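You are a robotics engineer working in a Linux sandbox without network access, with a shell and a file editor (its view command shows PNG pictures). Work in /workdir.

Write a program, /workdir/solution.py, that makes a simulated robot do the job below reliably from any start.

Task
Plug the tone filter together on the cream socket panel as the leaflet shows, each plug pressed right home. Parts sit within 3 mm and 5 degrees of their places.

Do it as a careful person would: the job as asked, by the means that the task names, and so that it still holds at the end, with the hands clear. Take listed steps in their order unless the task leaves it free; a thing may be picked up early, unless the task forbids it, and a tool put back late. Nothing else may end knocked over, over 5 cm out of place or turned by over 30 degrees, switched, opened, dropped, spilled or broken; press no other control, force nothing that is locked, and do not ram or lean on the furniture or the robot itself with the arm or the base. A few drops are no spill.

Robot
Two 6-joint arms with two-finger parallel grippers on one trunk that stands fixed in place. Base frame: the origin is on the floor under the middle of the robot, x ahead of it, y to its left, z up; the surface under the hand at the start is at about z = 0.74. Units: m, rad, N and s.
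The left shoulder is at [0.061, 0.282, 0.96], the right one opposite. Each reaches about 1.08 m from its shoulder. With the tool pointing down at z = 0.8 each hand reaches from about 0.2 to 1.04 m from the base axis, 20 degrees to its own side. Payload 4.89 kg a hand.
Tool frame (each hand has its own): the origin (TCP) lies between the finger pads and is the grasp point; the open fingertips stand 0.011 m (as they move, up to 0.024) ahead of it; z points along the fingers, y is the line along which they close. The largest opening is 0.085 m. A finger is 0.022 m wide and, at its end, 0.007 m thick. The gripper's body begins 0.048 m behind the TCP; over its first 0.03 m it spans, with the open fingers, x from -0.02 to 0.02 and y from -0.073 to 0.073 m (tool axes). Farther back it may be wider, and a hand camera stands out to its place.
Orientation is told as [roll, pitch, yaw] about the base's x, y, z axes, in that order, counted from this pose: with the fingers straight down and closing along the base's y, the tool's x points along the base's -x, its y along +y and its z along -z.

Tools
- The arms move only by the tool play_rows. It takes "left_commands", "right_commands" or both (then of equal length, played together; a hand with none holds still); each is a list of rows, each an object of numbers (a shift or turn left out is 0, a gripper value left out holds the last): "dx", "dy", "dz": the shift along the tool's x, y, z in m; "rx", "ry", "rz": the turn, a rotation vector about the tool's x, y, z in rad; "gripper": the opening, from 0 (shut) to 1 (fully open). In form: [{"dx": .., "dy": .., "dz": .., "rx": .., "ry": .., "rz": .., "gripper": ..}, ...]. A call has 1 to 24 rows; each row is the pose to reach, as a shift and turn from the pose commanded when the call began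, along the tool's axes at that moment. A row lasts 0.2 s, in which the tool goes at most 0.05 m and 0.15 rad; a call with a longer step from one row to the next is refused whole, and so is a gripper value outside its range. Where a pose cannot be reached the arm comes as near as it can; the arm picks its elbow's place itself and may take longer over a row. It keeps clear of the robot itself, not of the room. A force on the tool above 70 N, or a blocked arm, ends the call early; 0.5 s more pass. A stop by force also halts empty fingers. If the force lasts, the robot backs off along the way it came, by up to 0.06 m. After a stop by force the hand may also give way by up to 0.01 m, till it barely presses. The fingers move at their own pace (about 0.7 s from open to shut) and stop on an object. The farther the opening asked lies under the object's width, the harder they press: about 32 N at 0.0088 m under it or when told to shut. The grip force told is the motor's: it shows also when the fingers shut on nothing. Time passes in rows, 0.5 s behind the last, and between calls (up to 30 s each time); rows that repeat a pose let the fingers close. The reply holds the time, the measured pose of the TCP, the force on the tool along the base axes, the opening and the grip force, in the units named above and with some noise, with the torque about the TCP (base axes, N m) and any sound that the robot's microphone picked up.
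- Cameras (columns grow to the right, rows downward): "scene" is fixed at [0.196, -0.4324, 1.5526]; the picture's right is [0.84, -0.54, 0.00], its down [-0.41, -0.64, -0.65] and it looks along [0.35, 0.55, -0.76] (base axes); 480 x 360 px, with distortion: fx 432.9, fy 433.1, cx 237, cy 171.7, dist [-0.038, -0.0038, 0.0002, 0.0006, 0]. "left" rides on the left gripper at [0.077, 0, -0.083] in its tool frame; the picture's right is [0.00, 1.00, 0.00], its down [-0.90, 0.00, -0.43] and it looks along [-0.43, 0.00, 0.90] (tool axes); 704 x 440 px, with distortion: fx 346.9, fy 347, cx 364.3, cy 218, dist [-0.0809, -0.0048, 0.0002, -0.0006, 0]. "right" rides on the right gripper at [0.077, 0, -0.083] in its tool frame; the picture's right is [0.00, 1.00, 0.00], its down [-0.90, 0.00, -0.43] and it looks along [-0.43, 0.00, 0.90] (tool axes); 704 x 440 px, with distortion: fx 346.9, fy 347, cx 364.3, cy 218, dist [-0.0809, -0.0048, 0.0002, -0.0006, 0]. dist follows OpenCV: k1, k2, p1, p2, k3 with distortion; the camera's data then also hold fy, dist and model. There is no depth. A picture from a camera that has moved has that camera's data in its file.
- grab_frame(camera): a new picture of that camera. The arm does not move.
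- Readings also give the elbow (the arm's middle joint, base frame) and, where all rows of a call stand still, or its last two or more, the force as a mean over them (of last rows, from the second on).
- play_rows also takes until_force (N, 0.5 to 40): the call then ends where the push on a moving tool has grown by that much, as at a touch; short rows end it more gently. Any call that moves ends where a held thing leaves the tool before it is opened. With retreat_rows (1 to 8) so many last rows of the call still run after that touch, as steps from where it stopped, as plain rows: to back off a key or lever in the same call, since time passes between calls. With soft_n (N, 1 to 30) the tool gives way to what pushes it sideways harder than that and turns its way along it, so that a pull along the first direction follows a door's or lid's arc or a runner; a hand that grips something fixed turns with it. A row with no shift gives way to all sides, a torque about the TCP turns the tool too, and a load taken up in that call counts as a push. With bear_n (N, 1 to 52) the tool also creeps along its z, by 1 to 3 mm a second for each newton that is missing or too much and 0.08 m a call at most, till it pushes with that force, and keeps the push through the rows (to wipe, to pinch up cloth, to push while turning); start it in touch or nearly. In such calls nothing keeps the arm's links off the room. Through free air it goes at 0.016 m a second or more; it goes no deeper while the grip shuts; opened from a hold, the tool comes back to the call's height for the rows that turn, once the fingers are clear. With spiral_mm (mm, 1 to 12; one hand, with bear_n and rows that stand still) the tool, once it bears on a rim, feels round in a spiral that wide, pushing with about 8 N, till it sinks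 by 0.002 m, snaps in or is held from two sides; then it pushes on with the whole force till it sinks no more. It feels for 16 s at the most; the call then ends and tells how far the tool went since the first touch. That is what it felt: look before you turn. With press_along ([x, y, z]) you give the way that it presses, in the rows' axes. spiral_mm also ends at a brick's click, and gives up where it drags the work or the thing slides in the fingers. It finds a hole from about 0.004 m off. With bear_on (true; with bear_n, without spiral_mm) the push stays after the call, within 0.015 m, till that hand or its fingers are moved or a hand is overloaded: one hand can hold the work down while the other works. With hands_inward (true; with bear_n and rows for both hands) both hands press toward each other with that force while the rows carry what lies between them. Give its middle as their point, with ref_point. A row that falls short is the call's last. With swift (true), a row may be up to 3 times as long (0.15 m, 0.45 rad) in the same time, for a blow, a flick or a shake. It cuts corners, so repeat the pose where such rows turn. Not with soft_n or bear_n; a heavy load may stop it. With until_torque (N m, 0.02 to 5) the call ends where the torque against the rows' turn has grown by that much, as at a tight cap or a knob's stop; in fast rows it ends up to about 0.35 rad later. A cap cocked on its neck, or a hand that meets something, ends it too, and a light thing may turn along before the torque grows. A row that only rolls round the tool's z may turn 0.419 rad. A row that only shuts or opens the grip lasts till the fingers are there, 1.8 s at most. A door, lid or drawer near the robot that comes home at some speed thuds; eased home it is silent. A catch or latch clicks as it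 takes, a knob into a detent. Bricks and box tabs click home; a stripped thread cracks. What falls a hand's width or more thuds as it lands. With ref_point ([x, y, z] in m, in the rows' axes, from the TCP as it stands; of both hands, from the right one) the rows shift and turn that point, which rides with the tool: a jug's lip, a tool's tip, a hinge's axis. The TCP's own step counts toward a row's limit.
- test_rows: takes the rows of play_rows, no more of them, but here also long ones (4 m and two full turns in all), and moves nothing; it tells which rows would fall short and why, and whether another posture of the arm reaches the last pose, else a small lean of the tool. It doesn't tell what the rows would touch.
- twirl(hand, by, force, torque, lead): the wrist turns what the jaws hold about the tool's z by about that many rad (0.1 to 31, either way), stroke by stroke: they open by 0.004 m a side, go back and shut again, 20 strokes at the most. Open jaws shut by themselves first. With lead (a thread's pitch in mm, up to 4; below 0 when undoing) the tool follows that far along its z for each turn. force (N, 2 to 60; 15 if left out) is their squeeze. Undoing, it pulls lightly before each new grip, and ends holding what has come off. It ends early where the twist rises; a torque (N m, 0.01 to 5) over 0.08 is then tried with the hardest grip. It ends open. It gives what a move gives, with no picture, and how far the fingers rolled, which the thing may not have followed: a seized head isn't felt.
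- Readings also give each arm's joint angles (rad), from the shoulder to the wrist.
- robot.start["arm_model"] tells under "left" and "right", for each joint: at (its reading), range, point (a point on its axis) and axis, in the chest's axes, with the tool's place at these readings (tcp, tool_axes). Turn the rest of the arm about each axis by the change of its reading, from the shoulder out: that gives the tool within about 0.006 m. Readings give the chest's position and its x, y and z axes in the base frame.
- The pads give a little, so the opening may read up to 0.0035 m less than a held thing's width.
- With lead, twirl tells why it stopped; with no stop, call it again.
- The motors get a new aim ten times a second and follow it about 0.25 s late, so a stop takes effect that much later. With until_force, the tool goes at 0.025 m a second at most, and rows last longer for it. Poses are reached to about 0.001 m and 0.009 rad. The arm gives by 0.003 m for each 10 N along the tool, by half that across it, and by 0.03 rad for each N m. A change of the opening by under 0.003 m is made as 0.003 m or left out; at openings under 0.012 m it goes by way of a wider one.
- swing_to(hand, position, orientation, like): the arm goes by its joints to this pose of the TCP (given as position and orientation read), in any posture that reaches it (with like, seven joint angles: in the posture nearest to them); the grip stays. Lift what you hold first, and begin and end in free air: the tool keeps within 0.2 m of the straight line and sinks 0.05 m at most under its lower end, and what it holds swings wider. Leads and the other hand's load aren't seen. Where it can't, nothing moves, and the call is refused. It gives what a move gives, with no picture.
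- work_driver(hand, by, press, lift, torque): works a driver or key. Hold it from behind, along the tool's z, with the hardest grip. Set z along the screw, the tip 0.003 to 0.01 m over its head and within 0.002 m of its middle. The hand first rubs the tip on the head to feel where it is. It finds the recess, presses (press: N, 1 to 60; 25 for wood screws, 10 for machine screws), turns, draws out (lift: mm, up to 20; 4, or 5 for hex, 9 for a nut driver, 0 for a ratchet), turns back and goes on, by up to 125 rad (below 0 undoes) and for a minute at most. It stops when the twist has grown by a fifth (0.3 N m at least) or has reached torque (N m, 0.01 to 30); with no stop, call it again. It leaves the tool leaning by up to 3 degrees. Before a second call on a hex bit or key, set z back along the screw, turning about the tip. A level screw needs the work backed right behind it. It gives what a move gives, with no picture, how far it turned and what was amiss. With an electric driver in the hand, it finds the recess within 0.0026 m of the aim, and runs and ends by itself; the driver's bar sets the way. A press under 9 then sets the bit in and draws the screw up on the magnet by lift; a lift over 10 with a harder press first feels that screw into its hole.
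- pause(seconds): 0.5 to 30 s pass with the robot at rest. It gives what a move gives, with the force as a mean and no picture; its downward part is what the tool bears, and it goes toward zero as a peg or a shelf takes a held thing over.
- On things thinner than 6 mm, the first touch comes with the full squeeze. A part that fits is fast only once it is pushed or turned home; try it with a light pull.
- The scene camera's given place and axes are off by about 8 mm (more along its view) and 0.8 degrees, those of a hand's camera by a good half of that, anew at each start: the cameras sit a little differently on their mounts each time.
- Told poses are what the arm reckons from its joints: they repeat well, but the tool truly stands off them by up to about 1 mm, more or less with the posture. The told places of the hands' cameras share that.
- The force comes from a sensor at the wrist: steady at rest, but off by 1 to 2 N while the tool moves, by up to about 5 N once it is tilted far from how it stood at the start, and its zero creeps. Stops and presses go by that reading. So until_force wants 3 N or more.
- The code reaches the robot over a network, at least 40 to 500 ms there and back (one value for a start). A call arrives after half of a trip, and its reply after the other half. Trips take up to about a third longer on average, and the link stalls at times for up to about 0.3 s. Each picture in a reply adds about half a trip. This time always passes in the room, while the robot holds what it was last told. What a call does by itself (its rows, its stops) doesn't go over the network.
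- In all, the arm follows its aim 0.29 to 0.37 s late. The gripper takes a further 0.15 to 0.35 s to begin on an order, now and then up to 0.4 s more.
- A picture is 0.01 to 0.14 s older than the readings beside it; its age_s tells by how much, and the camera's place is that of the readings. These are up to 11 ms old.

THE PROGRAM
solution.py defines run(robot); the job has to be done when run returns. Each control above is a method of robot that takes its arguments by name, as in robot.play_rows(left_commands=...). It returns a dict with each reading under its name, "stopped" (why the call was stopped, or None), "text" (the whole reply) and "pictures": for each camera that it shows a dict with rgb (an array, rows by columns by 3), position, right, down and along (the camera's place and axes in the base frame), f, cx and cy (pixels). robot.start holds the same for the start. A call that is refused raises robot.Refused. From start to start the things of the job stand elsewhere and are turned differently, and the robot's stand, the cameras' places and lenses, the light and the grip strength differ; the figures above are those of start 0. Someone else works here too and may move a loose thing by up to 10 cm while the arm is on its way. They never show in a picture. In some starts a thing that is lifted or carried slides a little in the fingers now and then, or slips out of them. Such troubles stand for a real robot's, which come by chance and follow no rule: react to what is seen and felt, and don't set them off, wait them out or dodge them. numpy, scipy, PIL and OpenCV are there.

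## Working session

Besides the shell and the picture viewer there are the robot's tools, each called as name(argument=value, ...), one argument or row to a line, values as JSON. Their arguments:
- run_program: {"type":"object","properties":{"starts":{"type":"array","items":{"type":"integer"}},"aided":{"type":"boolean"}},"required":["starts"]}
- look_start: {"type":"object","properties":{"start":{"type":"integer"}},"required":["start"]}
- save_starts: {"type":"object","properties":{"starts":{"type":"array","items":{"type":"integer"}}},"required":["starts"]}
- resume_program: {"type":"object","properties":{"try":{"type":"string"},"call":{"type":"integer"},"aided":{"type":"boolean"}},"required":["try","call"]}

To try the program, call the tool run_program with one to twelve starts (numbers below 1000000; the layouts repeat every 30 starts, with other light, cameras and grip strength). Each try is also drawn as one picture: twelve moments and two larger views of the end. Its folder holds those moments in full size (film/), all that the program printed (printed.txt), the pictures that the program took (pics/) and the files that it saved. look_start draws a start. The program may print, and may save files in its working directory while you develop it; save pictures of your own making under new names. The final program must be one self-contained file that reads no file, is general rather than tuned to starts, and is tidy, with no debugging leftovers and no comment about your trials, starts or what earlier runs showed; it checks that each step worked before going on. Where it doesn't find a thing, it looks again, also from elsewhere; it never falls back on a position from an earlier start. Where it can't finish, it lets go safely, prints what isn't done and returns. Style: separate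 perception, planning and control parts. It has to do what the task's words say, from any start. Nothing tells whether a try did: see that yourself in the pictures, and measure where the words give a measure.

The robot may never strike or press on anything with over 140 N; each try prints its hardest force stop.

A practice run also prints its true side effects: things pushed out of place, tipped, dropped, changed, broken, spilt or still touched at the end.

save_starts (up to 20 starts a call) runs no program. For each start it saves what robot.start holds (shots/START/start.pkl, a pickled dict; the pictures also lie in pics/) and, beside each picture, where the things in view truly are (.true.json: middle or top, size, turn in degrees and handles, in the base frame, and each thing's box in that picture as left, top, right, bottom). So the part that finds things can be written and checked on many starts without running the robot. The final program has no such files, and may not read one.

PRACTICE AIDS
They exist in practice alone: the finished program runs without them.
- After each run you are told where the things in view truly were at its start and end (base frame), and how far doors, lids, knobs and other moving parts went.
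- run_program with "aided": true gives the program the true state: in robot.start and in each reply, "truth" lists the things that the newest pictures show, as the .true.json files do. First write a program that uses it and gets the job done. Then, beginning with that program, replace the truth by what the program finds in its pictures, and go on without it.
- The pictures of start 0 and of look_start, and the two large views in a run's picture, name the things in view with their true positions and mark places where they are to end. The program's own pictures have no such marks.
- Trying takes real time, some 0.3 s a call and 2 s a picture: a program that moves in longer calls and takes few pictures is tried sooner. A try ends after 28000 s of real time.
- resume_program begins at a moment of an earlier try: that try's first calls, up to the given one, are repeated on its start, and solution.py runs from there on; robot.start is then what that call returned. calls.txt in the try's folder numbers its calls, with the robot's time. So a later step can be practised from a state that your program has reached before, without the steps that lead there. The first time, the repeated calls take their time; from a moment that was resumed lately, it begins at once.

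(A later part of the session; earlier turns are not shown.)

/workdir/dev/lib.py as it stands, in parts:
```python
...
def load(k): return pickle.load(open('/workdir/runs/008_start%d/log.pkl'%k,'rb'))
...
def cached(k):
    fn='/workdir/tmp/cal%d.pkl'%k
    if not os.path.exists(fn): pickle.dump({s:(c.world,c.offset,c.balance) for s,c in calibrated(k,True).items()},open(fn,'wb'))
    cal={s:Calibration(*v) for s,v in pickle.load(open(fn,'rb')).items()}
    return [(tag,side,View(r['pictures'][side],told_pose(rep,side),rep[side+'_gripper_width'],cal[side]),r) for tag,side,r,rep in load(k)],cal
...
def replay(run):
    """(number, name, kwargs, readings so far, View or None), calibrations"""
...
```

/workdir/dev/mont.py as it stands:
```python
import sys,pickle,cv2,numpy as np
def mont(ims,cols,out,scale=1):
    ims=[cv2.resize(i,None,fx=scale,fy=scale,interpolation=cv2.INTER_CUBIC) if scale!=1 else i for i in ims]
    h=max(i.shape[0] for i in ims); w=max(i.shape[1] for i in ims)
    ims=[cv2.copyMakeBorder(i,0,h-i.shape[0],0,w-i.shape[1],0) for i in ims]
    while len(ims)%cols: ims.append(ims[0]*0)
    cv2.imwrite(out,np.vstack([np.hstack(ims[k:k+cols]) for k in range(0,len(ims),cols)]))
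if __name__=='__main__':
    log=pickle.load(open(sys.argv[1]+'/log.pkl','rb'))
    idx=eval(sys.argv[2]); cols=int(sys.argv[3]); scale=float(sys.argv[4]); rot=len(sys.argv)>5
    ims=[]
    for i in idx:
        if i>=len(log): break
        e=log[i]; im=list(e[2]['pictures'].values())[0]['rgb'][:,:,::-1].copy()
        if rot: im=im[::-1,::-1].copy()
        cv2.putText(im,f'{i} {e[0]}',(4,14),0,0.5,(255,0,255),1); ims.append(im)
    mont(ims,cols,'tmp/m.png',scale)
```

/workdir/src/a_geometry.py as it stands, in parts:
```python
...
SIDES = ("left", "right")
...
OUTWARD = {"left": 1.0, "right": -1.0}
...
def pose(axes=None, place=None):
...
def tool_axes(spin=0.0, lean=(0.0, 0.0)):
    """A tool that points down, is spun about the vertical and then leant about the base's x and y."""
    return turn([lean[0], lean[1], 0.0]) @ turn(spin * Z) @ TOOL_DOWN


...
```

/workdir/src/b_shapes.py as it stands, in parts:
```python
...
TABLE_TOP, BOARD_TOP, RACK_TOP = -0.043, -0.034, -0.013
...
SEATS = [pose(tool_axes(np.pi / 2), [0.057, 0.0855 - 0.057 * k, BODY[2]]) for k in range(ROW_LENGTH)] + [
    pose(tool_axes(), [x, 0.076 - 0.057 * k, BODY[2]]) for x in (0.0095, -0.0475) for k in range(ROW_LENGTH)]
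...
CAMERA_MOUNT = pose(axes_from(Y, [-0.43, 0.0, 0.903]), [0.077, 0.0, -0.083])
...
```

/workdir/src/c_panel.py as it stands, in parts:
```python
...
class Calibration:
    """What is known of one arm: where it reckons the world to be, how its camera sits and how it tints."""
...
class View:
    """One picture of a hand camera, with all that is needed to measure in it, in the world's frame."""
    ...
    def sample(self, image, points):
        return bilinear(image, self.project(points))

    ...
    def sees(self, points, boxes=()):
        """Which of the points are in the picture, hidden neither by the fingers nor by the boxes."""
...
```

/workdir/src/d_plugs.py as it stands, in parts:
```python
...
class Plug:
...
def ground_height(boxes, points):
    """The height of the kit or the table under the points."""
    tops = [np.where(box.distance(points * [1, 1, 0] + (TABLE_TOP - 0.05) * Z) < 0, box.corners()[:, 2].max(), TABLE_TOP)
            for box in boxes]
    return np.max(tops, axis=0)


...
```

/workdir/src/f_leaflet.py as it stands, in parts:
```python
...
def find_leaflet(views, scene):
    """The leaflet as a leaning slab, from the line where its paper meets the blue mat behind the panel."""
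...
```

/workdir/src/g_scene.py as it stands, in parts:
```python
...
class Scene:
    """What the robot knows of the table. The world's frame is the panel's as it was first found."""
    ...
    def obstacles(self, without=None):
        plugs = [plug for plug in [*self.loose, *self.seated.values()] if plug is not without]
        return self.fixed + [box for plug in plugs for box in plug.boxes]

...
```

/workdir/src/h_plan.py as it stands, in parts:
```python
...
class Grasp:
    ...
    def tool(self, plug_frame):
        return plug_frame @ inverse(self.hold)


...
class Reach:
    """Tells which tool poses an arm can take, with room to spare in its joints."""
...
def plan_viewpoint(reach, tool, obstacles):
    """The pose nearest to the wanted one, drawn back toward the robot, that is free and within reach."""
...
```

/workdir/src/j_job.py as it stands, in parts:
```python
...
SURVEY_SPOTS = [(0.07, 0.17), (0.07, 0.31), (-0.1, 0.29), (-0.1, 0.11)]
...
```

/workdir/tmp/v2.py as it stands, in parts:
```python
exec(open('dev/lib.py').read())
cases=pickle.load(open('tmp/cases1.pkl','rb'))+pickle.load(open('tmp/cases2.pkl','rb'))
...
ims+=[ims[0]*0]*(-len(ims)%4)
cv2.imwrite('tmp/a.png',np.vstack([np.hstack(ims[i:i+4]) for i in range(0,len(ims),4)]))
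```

run_program(
  starts=[35,41,48,50,51,55],
)

```text
start 35: the program ran to its end; ended at 729 s after 395 calls; force stops 0; side effects: none; picture: runs/013_start35/film.png
truly, at the start (base frame, m): red capacitor plug middle [0.523, 0.179, 0.775], turned -90.0 degrees; blue resistor plug middle [0.585, 0.179, 0.775], turned -90.0 degrees; black link plug middle [0.585, 0.117, 0.775], turned -90.0 degrees; yellow capacitor plug middle [0.523, 0.117, 0.775], turned -90.0 degrees; green resistor plug middle [0.745, 0.099, 0.748], turned -5.0 degrees; yellow capacitor plug middle [0.647, 0.179, 0.775], turned -90.0 degrees; blue resistor plug middle [0.62, -0.339, 0.75], turned -11.0 degrees; yellow capacitor plug middle [0.647, -0.227, 0.775], turned -90.0 degrees; yellow capacitor plug middle [0.647, -0.289, 0.775], turned -90.0 degrees; black link plug middle [0.585, -0.227, 0.775], turned -90.0 degrees; red capacitor plug middle [0.523, -0.227, 0.775], turned -90.0 degrees; green resistor plug middle [0.546, -0.358, 0.748], turned 179.0 degrees; bulged capacitor middle [0.5, 0.36, 0.775], turned -90.0 degrees; cream socket panel middle [0.585, -0.055, 0.766], turned -90.0 degrees; plug-in kit board middle [0.585, -0.055, 0.755], turned -90.0 degrees; yellow duster middle [0.545, -0.506, 0.758], its own corners [[0.592, -0.48, 0.741], [0.633, -0.557, 0.752], [0.457, -0.513, 0.741], [0.438, -0.433, 0.742]], 24% lying open
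truly, at the end (base frame, m): red capacitor plug middle [0.643, 0.03, 0.788], turned -90.0 degrees; blue resistor plug middle [0.643, -0.027, 0.788], turned -90.0 degrees; black link plug middle [0.538, -0.036, 0.788], turned 0.0 degrees; yellow capacitor plug middle [0.595, -0.036, 0.788], turned 180.0 degrees; green resistor plug middle [0.538, -0.15, 0.788], turned 0.0 degrees; yellow capacitor plug middle [0.595, -0.15, 0.788], turned 0.0 degrees; blue resistor plug middle [0.595, -0.093, 0.788], turned 180.0 degrees; yellow capacitor plug middle [0.538, 0.021, 0.788], turned 180.0 degrees; yellow capacitor plug middle [0.642, -0.141, 0.788], turned -90.0 degrees; black link plug middle [0.642, -0.084, 0.788], turned -90.0 degrees; red capacitor plug middle [0.538, -0.093, 0.788], turned 180.0 degrees; green resistor plug middle [0.595, 0.021, 0.788], turned 180.0 degrees; bulged capacitor middle [0.5, 0.36, 0.775], turned -90.0 degrees; small plywood block middle [0.5, 0.36, 0.749], turned -90.0 degrees; yellow duster middle [0.545, -0.506, 0.758], its own corners [[0.592, -0.48, 0.741], [0.633, -0.557, 0.752], [0.457, -0.513, 0.741], [0.438, -0.433, 0.742]], 24% lying open; green capacitor cover middle [0.495, 0.565, 0.821], turned -90.0 degrees
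middle row, place 2: let fall; looking again.
middle row, place 4: let fall; looking again.
front row, place 1: let fall; looking again.
All plugs are pressed home.

start 41: the program ran to its end; ended at 976 s after 473 calls; force stops 0; side effects: none; picture: runs/013_start41/film.png
truly, at the start (base frame, m): red capacitor plug middle [0.523, 0.229, 0.775], turned -90.0 degrees; blue resistor plug middle [0.585, 0.229, 0.775], turned -90.0 degrees; black link plug middle [0.585, 0.167, 0.775], turned -90.0 degrees; yellow capacitor plug middle [0.523, 0.167, 0.775], turned -90.0 degrees; green resistor plug middle [0.734, 0.126, 0.748], turned -135.0 degrees; yellow capacitor plug middle [0.647, 0.229, 0.775], turned -90.0 degrees; blue resistor plug middle [0.585, -0.239, 0.775], turned -90.0 degrees; yellow capacitor plug middle [0.647, -0.177, 0.775], turned -90.0 degrees; yellow capacitor plug middle [0.647, -0.239, 0.775], turned -90.0 degrees; black link plug middle [0.585, -0.177, 0.775], turned -90.0 degrees; red capacitor plug middle [0.446, -0.117, 0.748], turned 179.0 degrees; green resistor plug middle [0.46, -0.254, 0.75], turned -49.0 degrees; yellow duster middle [0.545, -0.456, 0.758], its own corners [[0.592, -0.429, 0.741], [0.633, -0.507, 0.752], [0.457, -0.463, 0.741], [0.438, -0.382, 0.742]], 24% lying open; bulged capacitor middle [0.5, 0.41, 0.775], turned -90.0 degrees; cream socket panel middle [0.585, -0.005, 0.766], turned -90.0 degrees; tone filter leaflet middle [0.882, -0.014, 0.873], turned -89.0 degrees
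truly, at the end (base frame, m): red capacitor plug middle [0.643, 0.081, 0.788], turned -90.0 degrees; blue resistor plug middle [0.643, 0.024, 0.788], turned -90.0 degrees; black link plug middle [0.538, 0.014, 0.788], turned 0.0 degrees; yellow capacitor plug middle [0.538, 0.071, 0.788], turned -180.0 degrees; green resistor plug middle [0.538, -0.1, 0.788], turned 0.0 degrees; yellow capacitor plug middle [0.595, 0.014, 0.788], turned 0.0 degrees; blue resistor plug middle [0.595, -0.043, 0.788], turned 0.0 degrees; yellow capacitor plug middle [0.643, -0.09, 0.788], turned -90.0 degrees; yellow capacitor plug middle [0.595, -0.1, 0.788], turned 0.0 degrees; black link plug middle [0.643, -0.033, 0.788], turned 90.0 degrees; red capacitor plug middle [0.538, -0.043, 0.788], turned -180.0 degrees; green resistor plug middle [0.595, 0.071, 0.788], turned -180.0 degrees; steel thumb nut middle [0.495, 0.533, 0.858], turned -90.0 degrees; bulged capacitor middle [0.5, 0.41, 0.775], turned -90.0 degrees; small plywood block middle [0.5, 0.41, 0.749], turned -90.0 degrees; yellow duster middle [0.545, -0.456, 0.758], its own corners [[0.592, -0.429, 0.741], [0.633, -0.507, 0.752], [0.457, -0.463, 0.741], [0.438, -0.382, 0.742]], 24% lying open
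back row, place 3: let fall; looking again.
middle row, place 3: let fall; looking again.
middle row, place 4: let fall; looking again.
front row, place 1: let fall; looking again.
All plugs are pressed home.

start 48: the program ran to its end; ended at 865 s after 439 calls; force stops 0; side effects: none; picture: runs/013_start48/film.png
truly, at the start (base frame, m): red capacitor plug middle [0.436, 0.147, 0.748], turned 141.0 degrees; blue resistor plug middle [0.585, 0.129, 0.775], turned -90.0 degrees; black link plug middle [0.585, 0.067, 0.775], turned -90.0 degrees; yellow capacitor plug middle [0.523, 0.067, 0.775], turned -90.0 degrees; green resistor plug middle [0.647, 0.067, 0.775], turned -90.0 degrees; yellow capacitor plug middle [0.647, 0.129, 0.775], turned -90.0 degrees; blue resistor plug middle [0.585, -0.339, 0.775], turned -90.0 degrees; yellow capacitor plug middle [0.647, -0.277, 0.775], turned -90.0 degrees; yellow capacitor plug middle [0.647, -0.339, 0.775], turned -90.0 degrees; black link plug middle [0.585, -0.277, 0.775], turned -90.0 degrees; red capacitor plug middle [0.523, -0.277, 0.775], turned -90.0 degrees; green resistor plug middle [0.481, -0.411, 0.748], turned 157.0 degrees; yellow duster middle [0.545, -0.556, 0.758], its own corners [[0.592, -0.53, 0.741], [0.633, -0.607, 0.752], [0.457, -0.563, 0.741], [0.438, -0.483, 0.742]], 24% lying open; bulged capacitor middle [0.5, 0.31, 0.775], turned -90.0 degrees; steel thumb nut middle [0.495, 0.433, 0.858], turned -90.0 degrees; small plywood block middle [0.5, 0.31, 0.749], turned -90.0 degrees
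truly, at the end (base frame, m): red capacitor plug middle [0.539, -0.143, 0.788], turned 0.0 degrees; blue resistor plug middle [0.643, -0.077, 0.788], turned -90.0 degrees; black link plug middle [0.538, -0.086, 0.788], turned 0.0 degrees; yellow capacitor plug middle [0.595, -0.086, 0.788], turned 0.0 degrees; green resistor plug middle [0.539, -0.2, 0.788], turned -180.0 degrees; yellow capacitor plug middle [0.539, -0.029, 0.788], turned 0.0 degrees; blue resistor plug middle [0.596, -0.143, 0.788], turned 0.0 degrees; yellow capacitor plug middle [0.596, -0.2, 0.788], turned -180.0 degrees; yellow capacitor plug middle [0.643, -0.19, 0.788], turned -90.0 degrees; black link plug middle [0.643, -0.133, 0.788], turned -90.0 degrees; red capacitor plug middle [0.643, -0.019, 0.788], turned -90.0 degrees; green resistor plug middle [0.596, -0.029, 0.788], turned -180.0 degrees; bulged capacitor middle [0.5, 0.31, 0.775], turned -90.0 degrees; small plywood block middle [0.5, 0.31, 0.749], turned -90.0 degrees; yellow duster middle [0.545, -0.556, 0.758], its own corners [[0.592, -0.53, 0.741], [0.633, -0.607, 0.752], [0.457, -0.563, 0.741], [0.438, -0.483, 0.742]], 24% lying open; green capacitor cover middle [0.495, 0.515, 0.821], turned -90.0 degrees
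middle row, place 3: let fall; looking again.
middle row, place 4: let fall; looking again.
front row, place 3: let fall; looking again.
All plugs are pressed home.

start 50: the program ran to its end; ended at 1083 s after 525 calls; force stops 0; side effects: none; picture: runs/013_start50/film.png
truly, at the start (base frame, m): red capacitor plug middle [0.48, 0.251, 0.748], turned -5.0 degrees; blue resistor plug middle [0.585, 0.243, 0.748], turned -39.0 degrees; black link plug middle [0.585, 0.117, 0.775], turned -90.0 degrees; yellow capacitor plug middle [0.523, 0.117, 0.775], turned -90.0 degrees; green resistor plug middle [0.647, 0.117, 0.775], turned -90.0 degrees; yellow capacitor plug middle [0.647, 0.179, 0.775], turned -90.0 degrees; blue resistor plug middle [0.585, -0.289, 0.775], turned -90.0 degrees; yellow capacitor plug middle [0.647, -0.227, 0.775], turned -90.0 degrees; yellow capacitor plug middle [0.647, -0.289, 0.775], turned -90.0 degrees; black link plug middle [0.585, -0.227, 0.775], turned -90.0 degrees; red capacitor plug middle [0.523, -0.227, 0.775], turned -90.0 degrees; green resistor plug middle [0.442, -0.311, 0.748], turned -70.0 degrees; steel thumb nut middle [0.495, 0.483, 0.858], turned -90.0 degrees; bulged capacitor middle [0.5, 0.36, 0.775], turned -90.0 degrees; power supply leaflet middle [0.829, 0.545, 0.873], turned -90.0 degrees; small plywood block middle [0.5, 0.36, 0.749], turned -90.0 degrees
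truly, at the end (base frame, m): red capacitor plug middle [0.538, -0.093, 0.788], turned 0.0 degrees; blue resistor plug middle [0.595, -0.093, 0.788], turned 180.0 degrees; black link plug middle [0.538, -0.036, 0.788], turned 0.0 degrees; yellow capacitor plug middle [0.539, 0.021, 0.788], turned 180.0 degrees; green resistor plug middle [0.596, 0.021, 0.788], turned 180.0 degrees; yellow capacitor plug middle [0.595, -0.036, 0.788], turned 0.0 degrees; blue resistor plug middle [0.643, -0.026, 0.788], turned -90.0 degrees; yellow capacitor plug middle [0.595, -0.15, 0.788], turned 0.0 degrees; yellow capacitor plug middle [0.643, -0.14, 0.788], turned -90.0 degrees; black link plug middle [0.643, -0.083, 0.788], turned -90.0 degrees; red capacitor plug middle [0.643, 0.031, 0.788], turned -90.0 degrees; green resistor plug middle [0.538, -0.15, 0.788], turned 180.0 degrees; bulged capacitor middle [0.5, 0.36, 0.775], turned -90.0 degrees; small plywood block middle [0.5, 0.36, 0.749], turned -90.0 degrees; yellow duster middle [0.545, -0.506, 0.758], its own corners [[0.592, -0.48, 0.741], [0.633, -0.557, 0.752], [0.457, -0.513, 0.741], [0.438, -0.433, 0.742]], 24% lying open; power supply chassis middle [0.54, 0.565, 0.8], turned -90.0 degrees
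middle row, place 1: let fall; looking again.
middle row, place 2: let fall; looking again.
middle row, place 3: let fall; looking again.
middle row, place 4: let fall; looking again.
front row, place 4: let fall; looking again.
All plugs are pressed home.

start 51: the program ran to its end; ended at 996 s after 470 calls; force stops 0; side effects: none; picture: runs/013_start51/film.png
truly, at the start (base frame, m): red capacitor plug middle [0.673, 0.279, 0.775], turned -90.0 degrees; blue resistor plug middle [0.735, 0.279, 0.775], turned -90.0 degrees; black link plug middle [0.735, 0.217, 0.775], turned -90.0 degrees; yellow capacitor plug middle [0.673, 0.217, 0.775], turned -90.0 degrees; green resistor plug middle [0.889, 0.169, 0.748], turned -106.0 degrees; yellow capacitor plug middle [0.797, 0.279, 0.775], turned -90.0 degrees; blue resistor plug middle [0.735, -0.189, 0.775], turned -90.0 degrees; yellow capacitor plug middle [0.797, -0.127, 0.775], turned -90.0 degrees; yellow capacitor plug middle [0.774, -0.249, 0.748], turned -84.0 degrees; black link plug middle [0.735, -0.127, 0.775], turned -90.0 degrees; red capacitor plug middle [0.673, -0.127, 0.775], turned -90.0 degrees; green resistor plug middle [0.601, -0.204, 0.748], turned -40.0 degrees; yellow duster middle [0.695, -0.406, 0.758], its own corners [[0.742, -0.38, 0.741], [0.783, -0.457, 0.752], [0.607, -0.413, 0.741], [0.588, -0.333, 0.742]], 24% lying open; bulged capacitor middle [0.65, 0.46, 0.775], turned -90.0 degrees; steel thumb nut middle [0.645, 0.583, 0.858], turned -90.0 degrees; small plywood block middle [0.65, 0.46, 0.749], turned -90.0 degrees
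truly, at the end (base frame, m): red capacitor plug middle [0.793, 0.13, 0.788], turned -90.0 degrees; blue resistor plug middle [0.793, 0.073, 0.788], turned -90.0 degrees; black link plug middle [0.689, 0.064, 0.788], turned 0.0 degrees; yellow capacitor plug middle [0.793, -0.04, 0.788], turned -90.0 degrees; green resistor plug middle [0.689, -0.05, 0.788], turned 0.0 degrees; yellow capacitor plug middle [0.746, 0.064, 0.788], turned 0.0 degrees; blue resistor plug middle [0.746, 0.007, 0.788], turned -180.0 degrees; yellow capacitor plug middle [0.746, -0.05, 0.788], turned -180.0 degrees; yellow capacitor plug middle [0.689, 0.121, 0.788], turned -180.0 degrees; black link plug middle [0.793, 0.017, 0.788], turned -90.0 degrees; red capacitor plug middle [0.689, 0.007, 0.788], turned 0.0 degrees; green resistor plug middle [0.746, 0.121, 0.788], turned 0.0 degrees; steel thumb nut middle [0.645, 0.583, 0.858], turned -90.0 degrees; bulged capacitor middle [0.65, 0.46, 0.775], turned -90.0 degrees; small plywood block middle [0.65, 0.46, 0.749], turned -90.0 degrees; green capacitor cover middle [0.645, 0.665, 0.821], turned -90.0 degrees
back row, place 3: let fall; looking again.
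middle row, place 1: let fall; looking again.
middle row, place 3: let fall; looking again.
front row, place 3: let fall; looking again.
All plugs are pressed home.

start 55: the program ran to its end; ended at 940 s after 486 calls; force stops 0; side effects: none; picture: runs/013_start55/film.png
truly, at the start (base frame, m): red capacitor plug middle [0.525, 0.362, 0.748], turned 147.0 degrees; blue resistor plug middle [0.639, 0.343, 0.748], turned 30.0 degrees; black link plug middle [0.635, 0.217, 0.775], turned -90.0 degrees; yellow capacitor plug middle [0.573, 0.217, 0.775], turned -90.0 degrees; green resistor plug middle [0.697, 0.217, 0.775], turned -90.0 degrees; yellow capacitor plug middle [0.697, 0.279, 0.775], turned -90.0 degrees; blue resistor plug middle [0.635, -0.189, 0.775], turned -90.0 degrees; yellow capacitor plug middle [0.697, -0.127, 0.775], turned -90.0 degrees; yellow capacitor plug middle [0.697, -0.189, 0.775], turned -90.0 degrees; black link plug middle [0.635, -0.127, 0.775], turned -90.0 degrees; red capacitor plug middle [0.479, -0.056, 0.748], turned -38.0 degrees; green resistor plug middle [0.573, -0.189, 0.775], turned -90.0 degrees; cream socket panel middle [0.635, 0.045, 0.766], turned -90.0 degrees; bulged capacitor middle [0.55, 0.46, 0.775], turned -90.0 degrees; plug-in kit board middle [0.635, 0.045, 0.755], turned -90.0 degrees; small plywood block middle [0.55, 0.46, 0.749], turned -90.0 degrees
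truly, at the end (base frame, m): red capacitor plug middle [0.589, 0.007, 0.788], turned 0.0 degrees; blue resistor plug middle [0.693, 0.074, 0.788], turned 90.0 degrees; black link plug middle [0.589, 0.064, 0.788], turned 0.0 degrees; yellow capacitor plug middle [0.589, 0.121, 0.788], turned 0.0 degrees; green resistor plug middle [0.646, 0.121, 0.788], turned 0.0 degrees; yellow capacitor plug middle [0.646, 0.064, 0.788], turned 0.0 degrees; blue resistor plug middle [0.646, 0.007, 0.788], turned -180.0 degrees; yellow capacitor plug middle [0.646, -0.05, 0.788], turned 0.0 degrees; yellow capacitor plug middle [0.693, -0.04, 0.788], turned -90.0 degrees; black link plug middle [0.693, 0.017, 0.788], turned -90.0 degrees; red capacitor plug middle [0.693, 0.131, 0.788], turned 90.0 degrees; green resistor plug middle [0.589, -0.05, 0.788], turned -180.0 degrees; steel thumb nut middle [0.545, 0.583, 0.858], turned -90.0 degrees; bulged capacitor middle [0.55, 0.46, 0.775], turned -90.0 degrees; small plywood block middle [0.55, 0.46, 0.749], turned -90.0 degrees; yellow duster middle [0.595, -0.406, 0.758], its own corners [[0.642, -0.38, 0.741], [0.683, -0.457, 0.752], [0.507, -0.413, 0.741], [0.488, -0.333, 0.742]], 24% lying open
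back row, place 1: the right hand did not close on the plug; looking again.
back row, place 3: let fall; looking again.
back row, place 4: let fall; looking again.
middle row, place 4: let fall; looking again.
front row, place 3: let fall; looking again.
All plugs are pressed home.
```

```bash
cd /workdir; for r in 35 41 48 50 51 55; do awk '/DROP/{f=1;next} f&&/ pick /{print; f=0}' runs/013_start$r/trace.txt | sed 's/  */ /g' | cut -c1-200; done; grep -hE '!!|leant|REFUSED|PRESS|spiral|out of reach|force' runs/013*/trace.txt | grep -v "until_force\|let fall" | cut -c1-200
```

```text
 #159 pick right yellow [-70.0, 17.1, 6.7] z[0.31, -0.95, -0.01] f0.68 hold [2.0, 0.0, 20.5] pins [-1.0, 0.0, 0.01] w [34.0, 50.0] m0.99 sl [-1.26, 0.02, -0.05]
 #242 pick left yellow [62.0, 234.0, 0.0] z[0.0, 0.0, -1.0] f0.98 hold [0.0, 0.0, 15.5] pins [0.0, 0.0, 1.0] w [16.0, 31.0] m0.00 sl [-1.57, 0.0, -0.0]
 #313 pick left yellow [-32.0, 193.8, -3.9] z[-1.0, -0.04, 0.03] f0.78 hold [2.0, 0.0, 19.0] pins [1.0, -0.0, -0.03] w [34.0, 50.0] m1.16 sl [0.04, -0.04, -0.0]
 #107 pick left black [195.6, 144.2, -23.8] z[0.04, -1.0, 0.01] f0.68 hold [-0.0, 8.0, 22.6] pins [0.0, -1.0, 0.0] w [42.0, 58.0] m0.63 sl [0.04, 0.0, -0.38]
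 #242 pick right blue [85.8, -174.5, -4.6] z[0.16, -0.99, 0.01] f0.72 hold [2.0, -0.0, 19.0] pins [-1.0, -0.0, -0.01] w [34.0, 50.0] m1.12 sl [-1.41, -0.01, 0.05]
 #299 pick left yellow [119.2, 91.5, -29.0] z[-0.11, -0.99, 0.04] f0.72 hold [-6.0, 8.0, 19.6] pins [-0.0, -1.0, 0.0] w [42.0, 58.0] m0.66 sl [-0.11, -0.04, 0.0]
 #375 pick right yellow [-86.4, -44.3, 8.2] z[0.61, -0.79, 0.05] f0.61 hold [-2.0, 0.0, 20.5] pins [-1.0, -0.0, -0.05] w [34.0, 50.0] m1.08 sl [-0.92, -0.04, 0.05]
 #173 pick right blue [154.9, -125.8, -34.2] z[-0.04, -1.0, -0.04] f0.85 hold [2.0, 8.0, 18.1] pins [-0.0, -1.0, 0.0] w [42.0, 58.0] m0.83 sl [-0.04, 0.04, -0.0]
 #251 pick right yellow [156.7, -116.0, -30.9] z[-0.04, -0.05, 1.0] f0.58 hold [0.0, 0.3, 25.0] pins [0.01, -0.06, -1.0] w [35.8, 40.8] m2.10 sl [-0.42, -0.0, 0.0]
 #381 pick right red [48.6, -133.5, -0.3] z[-1.0, -0.03, 0.08] f0.72 hold [-4.0, 8.0, 24.1] pins [-0.0, -1.0, -0.0] w [42.0, 58.0] m0.56 sl [-1.56, 0.38, 0.08]
 #128 pick left green [-0.7, 80.7, 7.7] z[0.72, 0.69, 0.09] f0.65 hold [-2.0, -0.0, 19.0] pins [-1.0, -0.0, -0.09] w [34.0, 50.0] m1.10 sl [0.76, 0.0, 0.0]
 #185 pick left yellow [-35.4, 96.1, 12.4] z[-0.05, 0.01, 1.0] f0.64 hold [4.0, 0.0, 19.0] pins [-0.69, 0.0, -0.72] w [34.0, 50.0] m0.81 sl [-1.36, -0.76, -0.21]
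 #257 pick right blue [19.5, 47.4, 13.2] z[-0.06, -0.03, 1.0] f0.60 hold [-2.0, -0.0, 16.0] pins [-0.01, -0.07, -1.0] w [19.4, 24.4] m1.96 sl [-1.26, 0.0, -0.0]
 #348 pick right yellow [-7.8, -76.4, 7.6] z[0.89, 0.45, 0.07] f0.70 hold [-2.0, 0.0, 20.5] pins [-1.0, -0.0, -0.07] w [34.0, 50.0] m1.06 sl [0.46, -0.05, -0.02]
 #501 pick left green [153.5, 271.8, -33.5] z[-0.87, 0.48, 0.09] f0.85 hold [2.0, 0.0, 19.0] pins [1.0, -0.0, -0.09] w [34.0, 50.0] m1.14 sl [-0.5, 0.02, -0.01]
 #103 pick left black [170.8, 97.3, -31.6] z[-0.57, 0.72, 0.39] f0.67 hold [-0.0, 0.0, 19.0] pins [0.92, -0.0, -0.39] w [34.0, 50.0] m1.14 sl [-0.9, 0.01, -0.01]
 #197 pick right green [-73.8, -2.6, 7.9] z[-0.6, 0.79, 0.1] f0.66 hold [2.0, -0.0, 19.0] pins [1.0, 0.0, -0.1] w [34.0, 50.0] m1.06 sl [-0.92, -0.02, 0.03]
 #269 pick left blue [-75.9, 2.2, 12.9] z[-0.02, -0.03, 1.0] f0.74 hold [-4.0, 0.0, 17.5] pins [0.73, -0.0, -0.68] w [34.0, 50.0] m0.87 sl [1.33, -0.77, 0.18]
 #413 pick left red [-128.9, -26.8, -32.6] z[0.5, 0.86, 0.11] f0.89 hold [-2.0, -0.0, 23.5] pins [-0.99, 0.0, -0.11] w [34.0, 40.0] m0.57 sl [1.04, 0.01, 0.01]
 #175 pick left black [-9.1, 67.5, 7.5] z[0.78, -0.63, -0.0] f0.63 hold [2.0, 0.0, 19.0] pins [-1.0, -0.0, 0.0] w [34.0, 50.0] m1.09 sl [-0.68, -0.0, 0.0]
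 #234 pick left yellow [-26.5, 31.9, 8.2] z[0.77, -0.64, 0.02] f0.59 hold [2.0, 0.0, 22.0] pins [-1.0, 0.0, -0.02] w [34.0, 50.0] m0.90 sl [-0.69, 0.14, -0.11]
 #333 pick left yellow [-21.6, 56.4, 8.2] z[0.58, -0.82, 0.03] f0.66 hold [12.0, -1.2, 19.0] pins [-0.95, 0.3, -0.03] w [38.1, 43.1] m1.90 sl [-1.26, -0.0, 0.0]
 #448 pick right red [-31.8, -68.2, 8.8] z[-0.06, 0.99, -0.13] f0.63 hold [2.0, 0.0, 19.0] pins [0.99, 0.0, 0.13] w [34.0, 50.0] m1.11 sl [-1.51, 0.0, -0.02]
   #256 t461 left {'bear_n': 26.0, 'spiral_mm': 2} F [-0.4, 0.7, 1.3] w 0.016 the left tool went since the first touch: [0.0003, 0.0, -0.0108] | heard: snap | stopped in row 2 (left hand): it sank and
   #157 t306 right {'bear_n': 26.0, 'spiral_mm': 2} F [0.4, 0.6, 1.5] w 0.016 the right tool went since the first touch: [0.0, 0.0, -0.011] | heard: snap | stopped in row 2 (right hand): it sank and b
   #432 t852 right {'bear_n': 26.0, 'spiral_mm': 2} F [0.6, 0.4, 2.3] w 0.0159 the right tool went since the first touch: [-0.0007, 0.0001, -0.0151] | heard: snap | stopped in row 2 (right hand): it s
   #445 t928 right {'bear_n': 26.0, 'spiral_mm': 2} F [0.7, 0.5, 2.8] w 0.016 the right tool went since the first touch: [-0.0004, 0.0002, -0.0149] | heard: snap | stopped in row 2 (right hand): it sa
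   #138 t284 left {'bear_n': 26.0, 'spiral_mm': 2} F [-0.6, 0.4, 4.0] w 0.0159 the left tool went since the first touch: [-0.0003, 0.0001, -0.0112] | heard: snap | stopped in row 2 (left hand): it san
   #361 t766 left {'bear_n': 26.0, 'spiral_mm': 2} F [0.2, -0.1, 2.1] w 0.0159 the left tool went since the first touch: [-0.0005, -0.0005, -0.0149] | heard: snap | stopped in row 2 (left hand): it sa
  !! #54 pick: the right hand did not close on the plug
   #133 t236 right {'bear_n': 26.0, 'spiral_mm': 2} F [0.0, 0.4, 2.1] w 0.0161 the right tool went since the first touch: [-0.0002, 0.0002, -0.0115] | heard: snap | stopped in row 2 (right hand): it s
```

```bash
cd /workdir; cat src/c_panel.py src/f_leaflet.py; awk 'length>120{print FILENAME":"FNR": "length}' src/[a-z]_*.py
```

```text
# ======================================================================================================
# Perception: pictures and the panel
# ======================================================================================================


def bilinear(image, pixels):
    """The image's values at the pixels (given as ..., 2)."""
    flat = np.nan_to_num(pixels, nan=-1.0).reshape(-1, 2).astype(np.float32)
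    padded = np.vstack([flat, np.zeros((256 - len(flat) % 256, 2), np.float32)]).reshape(-1, 256, 2)
    values = cv2.remap(image, padded, None, cv2.INTER_LINEAR, borderMode=cv2.BORDER_REPLICATE)
    return values.reshape(-1, *image.shape[2:])[:len(flat)].reshape(pixels.shape[:-1] + image.shape[2:])


def sheet(frame, half, pitch):
    """A grid of points on the frame's x-y plane, as rows (x) by columns (y) by 3."""
    x, y = (np.arange(-round(h / pitch), round(h / pitch) + 1) * pitch for h in half)
    return apply(frame, lattice(x, y, [0.0])).reshape(len(x), len(y), 3)


def summit(scores):
    """The place of the largest score, counted from the array's middle, finer than its cells."""
    best = np.array(np.unravel_index(np.argmax(scores), scores.shape))
    place = best - (np.array(scores.shape) - 1) / 2
    for axis, step in enumerate(np.eye(2, dtype=int)):
        if 0 < best[axis] < scores.shape[axis] - 1:
            before, peak, after = (scores[tuple(best + k * step)] for k in (-1, 0, 1))
            place[axis] += (after - before) / max(2 * (2 * peak - before - after), 1e-9)
    return place


@dataclass
class Calibration:
    """What is known of one arm: where it reckons the world to be, how its camera sits and how it tints."""
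    world: np.ndarray
    offset: np.ndarray = field(default_factory=pose)
    balance: np.ndarray = field(default_factory=lambda: np.ones(3))


class View:
    """One picture of a hand camera, with all that is needed to measure in it, in the world's frame."""

    def __init__(self, picture, told_tool, opening, calibration):
        self.raw = np.asarray(picture["rgb"], np.float32)
        self.grey = self.raw.mean(2)
        self.outlines = {}
        self.told_tool = told_tool
        self.opening = opening
        self.calibration = calibration
        self.told = pose(axes_from(picture["right"], picture["along"]), picture["position"])
        self.focus = np.array([picture["f"], picture.get("fy", picture["f"])])
        self.middle = np.array([picture["cx"], picture["cy"]])
        self.bend = np.array(picture.get("dist", np.zeros(5)), float)

    @property
    def frame(self):
        return inverse(self.calibration.world) @ self.told @ self.calibration.offset

    @property
    def tool(self):
        return inverse(self.calibration.world) @ self.told_tool

    @property
    def eye(self):
        return self.frame[:3, 3]

    @cached_property
    def rgb(self):
        return (self.raw * self.calibration.balance).astype(np.float32)

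    def project(self, points, frame=None):
        """The pixels of the points; NaN for those far outside the field of view."""
        local = apply(inverse(self.frame if frame is None else frame), points)
        depth = np.where(local[..., 2] > 1e-3, local[..., 2], np.nan)
        x, y = local[..., 0] / depth, local[..., 1] / depth
        square = x * x + y * y
        square = np.where(square < 2.6, square, np.nan)
        k1, k2, p1, p2, k3 = self.bend
        radial = 1 + square * (k1 + square * (k2 + square * k3))
        bent = np.stack([x * radial + 2 * p1 * x * y + p2 * (square + 2 * x * x),
                         y * radial + 2 * p2 * x * y + p1 * (square + 2 * y * y)], -1)
        return bent * self.focus + self.middle

    def on_level(self, pixel, height):
        """Where the pixel's line of sight meets a level plane."""
        flat = cv2.undistortPoints(((np.array(pixel, float) - self.middle) / self.focus).reshape(1, 1, 2),
                                   np.eye(3), self.bend).ravel()
        way = self.frame[:3, :3] @ [*flat, 1.0]
        return self.eye + way * (height - self.eye[2]) / min(way[2], -1e-3)

    def sample(self, image, points):
        return bilinear(image, self.project(points))

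    def covers(self, points, margin=3):
        pixels = np.nan_to_num(self.project(points), nan=-1.0)
        return ((pixels > margin) & (pixels < np.array(self.grey.shape[::-1]) - 1 - margin)).all(-1)

    def sees(self, points, boxes=()):
        """Which of the points are in the picture, hidden neither by the fingers nor by the boxes."""
        seen = self.covers(points)
        eye = self.eye
        for box in [*moved(finger_boxes(self.opening) + HAND_BOXES[:1], self.tool), *boxes]:
            seen &= ~box.hides(eye, points)
        return seen


def find_panel_outline(view, filled=(), scales=(1.0,)):
    """The panel's rough pose: where a bright plate of its shape with its dark sockets fits the picture best."""
    pitch = 0.002
    model = sheet(pose(), PANEL_HALF + 0.014, pitch)
    template = np.where((np.abs(model[..., :2]) < PANEL_HALF).all(-1), 1.0, 0.45).astype(np.float32)
    template[np.linalg.norm(model[:, :, None] - SOCKETS, axis=-1).min(-1) < 0.005] = 0.4
    for seat in filled:
        template[Box(SEATS[seat], BODY).distance(model) < 0.002] = 0.4
    centre = view.on_level(view.middle, 0.0)
    best = (-1.0, None)
    for yaw in np.radians(np.arange(-30, 30.1, 1.5)):
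        frame = pose(turn(yaw * Z), centre)
        pixels = view.project(sheet(frame, (0.32, 0.38), pitch))
        flat = np.where(np.isnan(pixels[..., 0]), view.grey.mean(), bilinear(view.grey, pixels)).astype(np.float32)
        for scale in scales:
            scaled = cv2.resize(template, None, fx=scale, fy=scale)
            scores = cv2.matchTemplate(flat, scaled, cv2.TM_CCOEFF_NORMED)
            if scores.max() > best[0]:
                seen = apply(frame, [*summit(scores) * pitch, 0.0])
                best = (scores.max(), pose(frame[:3, :3], view.eye + (seen - view.eye) / scale))
    return best[1]


def find_sockets(view, panel, wanted=range(len(SOCKETS)), boxes=(), reach=0.012):
    """The pixels of those wanted sockets that show as dark rings, up to `reach` from where they are expected."""
    pitch, radius, slack = 0.0004, 0.0072, 6
    spread = np.linalg.norm(sheet(pose(), (radius, radius), pitch), axis=-1)
    ring = np.clip((spread - 0.0050) / 0.0010 + 0.5, 0, 1).astype(np.float32)
    band = ((spread > 0.0039) & (spread < radius) | (spread < 0.0014)).astype(np.float32)
    maps = {}
    for index in wanted:
        frame = panel @ pose(place=SOCKETS[index])
        if view.sees(sheet(frame, (radius, radius), radius), boxes).all():
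            patch = view.sample(view.grey, sheet(frame, [radius + reach + slack * pitch] * 2, pitch))
            scores = cv2.matchTemplate(patch, ring, cv2.TM_CCOEFF_NORMED, mask=band)
            maps[index] = np.clip(np.nan_to_num(scores), -1, 1)
    if not maps:
        return {}
    votes = sum(ndimage.maximum_filter(scores, 3) for scores in maps.values())[slack:-slack, slack:-slack]
    row, column = np.unravel_index(np.argmax(votes), votes.shape)
    common = np.array([row, column]) - (len(votes) - 1) / 2
    found = {}
    for index, scores in maps.items():
        near = scores[row:row + 2 * slack + 1, column:column + 2 * slack + 1]
        if near.max() > 0.7:
            found[index] = view.project(apply(panel, SOCKETS[index] + [*(common + summit(near)) * pitch, 0.0]))
    return found


def socket_errors(view, frame, panel, found):
    return np.nan_to_num(view.project(apply(panel, SOCKETS[list(found)]), frame) - list(found.values()), nan=50).ravel()


def slid(panel, values):
    """The panel after a shift along its own axes and a turn about the vertical."""
    return panel @ pose(turn(values[3] * Z), values[:3])


def fit_panel(view, panel, found):
    """The panel's pose on its level that explains the sockets found in one picture."""
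    def errors(values):
        trial = slid(panel, [values[0], values[1], 0.0, values[2]])
        return np.append(socket_errors(view, view.frame, trial, found), values[2] / 0.01)

    values = least_squares(errors, np.zeros(3), loss="soft_l1", x_scale=[0.001, 0.001, 0.01]).x
    return slid(panel, [values[0], values[1], 0.0, values[2]])


def calibrate(calibration, sightings):
    """Fit the calibration to (view, sockets found) pairs; the panel is the world's frame. Gives the pixel error."""
    spreads = np.array([0.01, 0.01, 0.02, 0.02, 0.02, 0.02])

    def errors(values):
        world, offset = slid(calibration.world, values[6:]), nudge(values[:6])
        return np.concatenate([socket_errors(view, view.told @ offset, world, found) for view, found in sightings]
                              + [values[:6] / spreads, [(world[2, 3] - TABLE_HEIGHT + TABLE_TOP) / 0.005]])

    fit = least_squares(errors, np.zeros(10), loss="soft_l1", x_scale=0.01)
    calibration.world, calibration.offset = slid(calibration.world, fit.x[6:]), nudge(fit.x[:6])
    return np.median(np.abs(fit.fun))


def balance_colours(calibration, views):
    """Set the colour balance so that the panel comes out cream."""
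    points = sheet(pose(), PANEL_HALF - 0.01, 0.005)
    seen = np.median(np.vstack([view.sample(view.raw, points[view.sees(points)]) for view in views]), axis=0)
    calibration.balance = CREAM * seen[0] / seen


# ======================================================================================================
# Perception: the leaflet and other things on the table
# ======================================================================================================


def find_leaflet(views, scene):
    """The leaflet as a leaning slab, from the line where its paper meets the blue mat behind the panel."""
    pitch = 0.002
    points = sheet(scene.panel @ pose(place=[0.215, 0.0, TABLE_TOP + 0.001]), (0.1, 0.34), pitch)
    feet = []
    for view in views:
        hue, saturation, value = hue_saturation_value(view.sample(cv2.GaussianBlur(view.rgb, (0, 0), 1), points))
        seen = view.sees(points, scene.kit)
        mat = seen & (hue > 190) & (hue < 216) & (saturation > 0.25)
        if mat.any():
            paper = seen & (saturation < 0.2) & (value > np.median(value[mat]))
            feet.append(points[4:-4][mat[:-8] & mat[1:-7] & paper[7:-1] & paper[8:] & ~mat[4:-4] & mat[3:-5]])
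    feet = np.vstack(feet or [np.zeros((0, 3))])
    best = (0, None, None)
    for yaw in np.radians(np.arange(-20, 20.1, 1)):
        axes = turn(yaw * Z) @ scene.panel[:3, :3]
        depths = np.sort(feet @ axes[:, 0])
        counts = np.searchsorted(depths, depths + 0.006) - np.arange(len(depths))
        if len(counts) and counts.max() > best[0]:
            best = (counts.max(), axes, depths[counts.argmax()] + 0.003)
    count, axes, depth = best
    if count < 50:
        return None
    along = (feet @ axes[:, 1])[np.abs(feet @ axes[:, 0] - depth) < 0.005]
    foot = pose(axes @ turn(LEAFLET_LEAN * Y), axes @ [depth, 0.0, TABLE_TOP])
    return Box.spanning([0.0, along.min() - 0.01, 0.0], [0.03, along.max() + 0.01, LEAFLET_HEIGHT], foot)


def dark_quadrangles(view):
    """The corners (top left, top right, bottom right, bottom left) of dark four-sided prints on bright paper."""
    grey = cv2.GaussianBlur(view.grey, (0, 0), 1.5)
    left, up = (np.array([view.frame[:3, 0] @ way, view.frame[:3, 1] @ way]) for way in (Y, Z))
    for share in (0.8, 0.72, 0.64, 0.88):
        mask = cv2.morphologyEx((grey < share * np.percentile(grey, 92)).astype(np.uint8), cv2.MORPH_OPEN, np.ones((7, 7)))
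        for contour in cv2.findContours(mask, cv2.RETR_LIST, cv2.CHAIN_APPROX_NONE)[0]:
            if 3000 < cv2.contourArea(contour) < 60000:
                outline = contour[:, 0].astype(np.float32)
                yield outline[[np.argmax(outline @ (a * unit(left) + b * unit(up))) for a, b in ((1, 1), (-1, 1), (-1, -1), (1, -1))]]


def read_plan(view):
    """The colour for each seat, from the leaflet's picture of the finished panel seen from above."""
    corners = (PANEL_HALF * [[1, 1], [1, -1], [-1, -1], [-1, 1]]).astype(np.float32)
    face = lattice(np.linspace(-0.012, 0.012, 13), np.linspace(-0.006, 0.006, 7), [0.0])
    bare = lattice(np.linspace(-0.06, 0.025, 18), 0.0475 - 0.057 * np.arange(3), [0.0])
    for quadrangle in dark_quadrangles(view):
        mapping = cv2.getPerspectiveTransform(corners, quadrangle)

        def printed(points):
            return bilinear(view.rgb, cv2.perspectiveTransform(points[None, :, :2], mapping)[0])

        ground = printed(bare)
        level = np.median(ground.max(1))
        shares = np.array([[tinted(printed(apply(seat, face)), colour, level).mean() for colour in COLOURS] for seat in SEATS])
        ranked = np.sort(shares, axis=1)
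        smudged = max(tinted(ground, colour, level).mean() for colour in COLOURS)
        if smudged < 0.05 and (ranked[:, -1] > 0.35).all() and (ranked[:, -1] > 2 * ranked[:, -2]).all():
            return [COLOURS[k] for k in shares.argmax(1)]
    return None


def find_clutter(views, scene, place):
    """Points that stand for cloth or wood lying on the table near a place."""
    points = sheet(pose(place=[place[0], place[1], TABLE_TOP + 0.004]), (0.08, 0.08), 0.004).reshape(-1, 3)
    known = [Box(box.frame, box.half + 0.003) for box in scene.obstacles()]
    warm = plain = np.zeros(len(points), int)
    for view in views:
        hue, saturation, _ = hue_saturation_value(view.sample(view.rgb, points))
        seen, foreign = view.sees(points, known), (hue < 65) & (saturation > 0.35)
        warm, plain = warm + (seen & foreign), plain + (seen & ~foreign)
    return np.vstack([points[(warm >= 2) & (plain == 0)] + rise * Z for rise in (0.0, 0.012, 0.024)])

src/d_plugs.py:147: 121
src/f_leaflet.py:40: 123
src/f_leaflet.py:44: 134
src/f_leaflet.py:60: 127
src/h_plan.py:53: 124
src/h_plan.py:72: 125
src/h_plan.py:95: 125
src/h_plan.py:182: 124
src/h_plan.py:231: 128
src/h_plan.py:246: 128
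src/h_plan.py:285: 137
src/h_plan.py:324: 129
src/h_plan.py:337: 127
src/h_plan.py:341: 124
src/j_job.py:83: 127
src/j_job.py:120: 129
src/j_job.py:248: 121
src/j_job.py:349: 124
```

```bash
cd /workdir; cat > tmp/v3.py <<'E'
exec(open('dev/lib.py').read())
R,cal=replay('013_start50')
acc=np.zeros((500,600,3)); cnt=np.zeros((500,600))
xs=np.linspace(0.5,-0.5,500); ys=np.linspace(0.6,-0.6,600)
P=np.stack([*np.meshgrid(xs,ys,indexing='ij'),np.full((500,600),TABLE_TOP)],-1)
for n,name,kw,rd,v in R[:44]:
    if v is None: continue
    s=v.sees(P,[]); im=v.sample(v.raw.astype(np.float32),P); acc[s]+=im[s]; cnt[s]+=1
im=(acc/np.maximum(cnt,1)[...,None])[...,::-1].astype(np.uint8).copy()
for x in np.arange(-0.4,0.41,0.1): cv2.putText(im,'%.1f'%x,(0,int(250-x*500)),0,0.4,(0,0,255),1); cv2.line(im,(25,int(250-x*500)),(45,int(250-x*500)),(0,0,255))
cv2.imwrite('tmp/a.png',cv2.resize(im,None,fx=1.6,fy=1.6))
E
python3 tmp/v3.py
```

```text
(no output)
```

View /workdir/tmp/a.png

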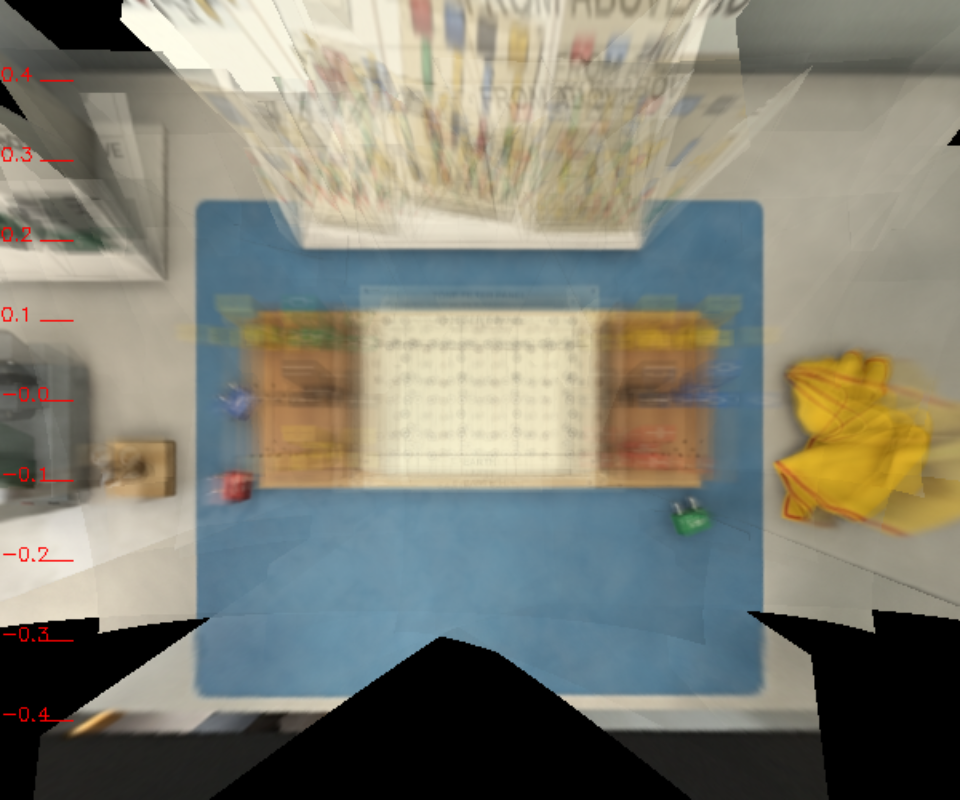

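```bash
cd /workdir; cat > tmp/v4.py <<'E'
exec(open('dev/lib.py').read())
st=pickle.load(open('shots/0/start.pkl','rb'))
V,cal=cached(2); sc=Scene(); LEAF=find_leaflet([v for tag,s,v,r in V if tag in('cal','foot')],sc); pic=st['pictures']['left']
def fake(tool,c):
    cam=pose(place=c)@tool@CAMERA_MOUNT
    return View({**pic,'right':cam[:3,0],'along':cam[:3,2],'position':cam[:3,3]},pose(place=c)@tool,0.085,Calibration(pose(place=c)))
xs=np.arange(0.3,-0.4,-0.004); ys=np.arange(0.56,-0.56,-0.004)
def cover(c,spots):
    R={s:Reach(s,st,Calibration(pose(place=c))) for s in SIDES}
    sc=Scene(leaflet=LEAF); sc.seated={k:Plug('red',SEATS[k]) for k in range(11)}
    P=np.stack([*np.meshgrid(xs,ys,indexing='ij'),np.zeros((len(xs),len(ys)))],-1); P[...,2]=ground_height(sc.kit,P)+0.011
    cnt=np.zeros(P.shape[:2],int)
    for s in SIDES:
        for x,y in spots:
            t=plan_viewpoint(R[s],pose(tool_axes(0.0,(0.0,0.15)),[x,OUTWARD[s]*y,0.215]),sc.obstacles())
            if t is None: print('none',c,s,x,y); continue
            cnt+=fake(t,c).sees(P,sc.obstacles())&(P[...,1]*OUTWARD[s]>-0.02)
    im=np.array([(0,0,0),(0,0,255),(0,200,255),(0,255,0),(0,160,0)],np.uint8)[np.minimum(cnt,4)]
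    for x in np.arange(-0.3,0.21,0.1): im[int((0.3-x)/0.004),::4]=255
    for y in np.arange(-0.5,0.51,0.1): im[::4,int((0.56-y)/0.004)]=255
    return cv2.resize(im,None,fx=2,fy=2,interpolation=cv2.INTER_NEAREST)
sets=[SURVEY_SPOTS]+[eval(a) for a in sys.argv[1:]]
cv2.imwrite('tmp/a.png',np.vstack([np.hstack([cover(np.array(c),sp) for c in ([0.585,-0.105,0.783],[0.735,0.045,0.783])]) for sp in sets]))
E
python3 tmp/v4.py "[(0.07,0.03),(0.07,0.24),(0.05,0.38),(-0.08,0.38),(-0.2,0.3),(-0.2,0.17),(-0.2,0.03),(-0.05,0.03)]"
```

```text
(no output)
```

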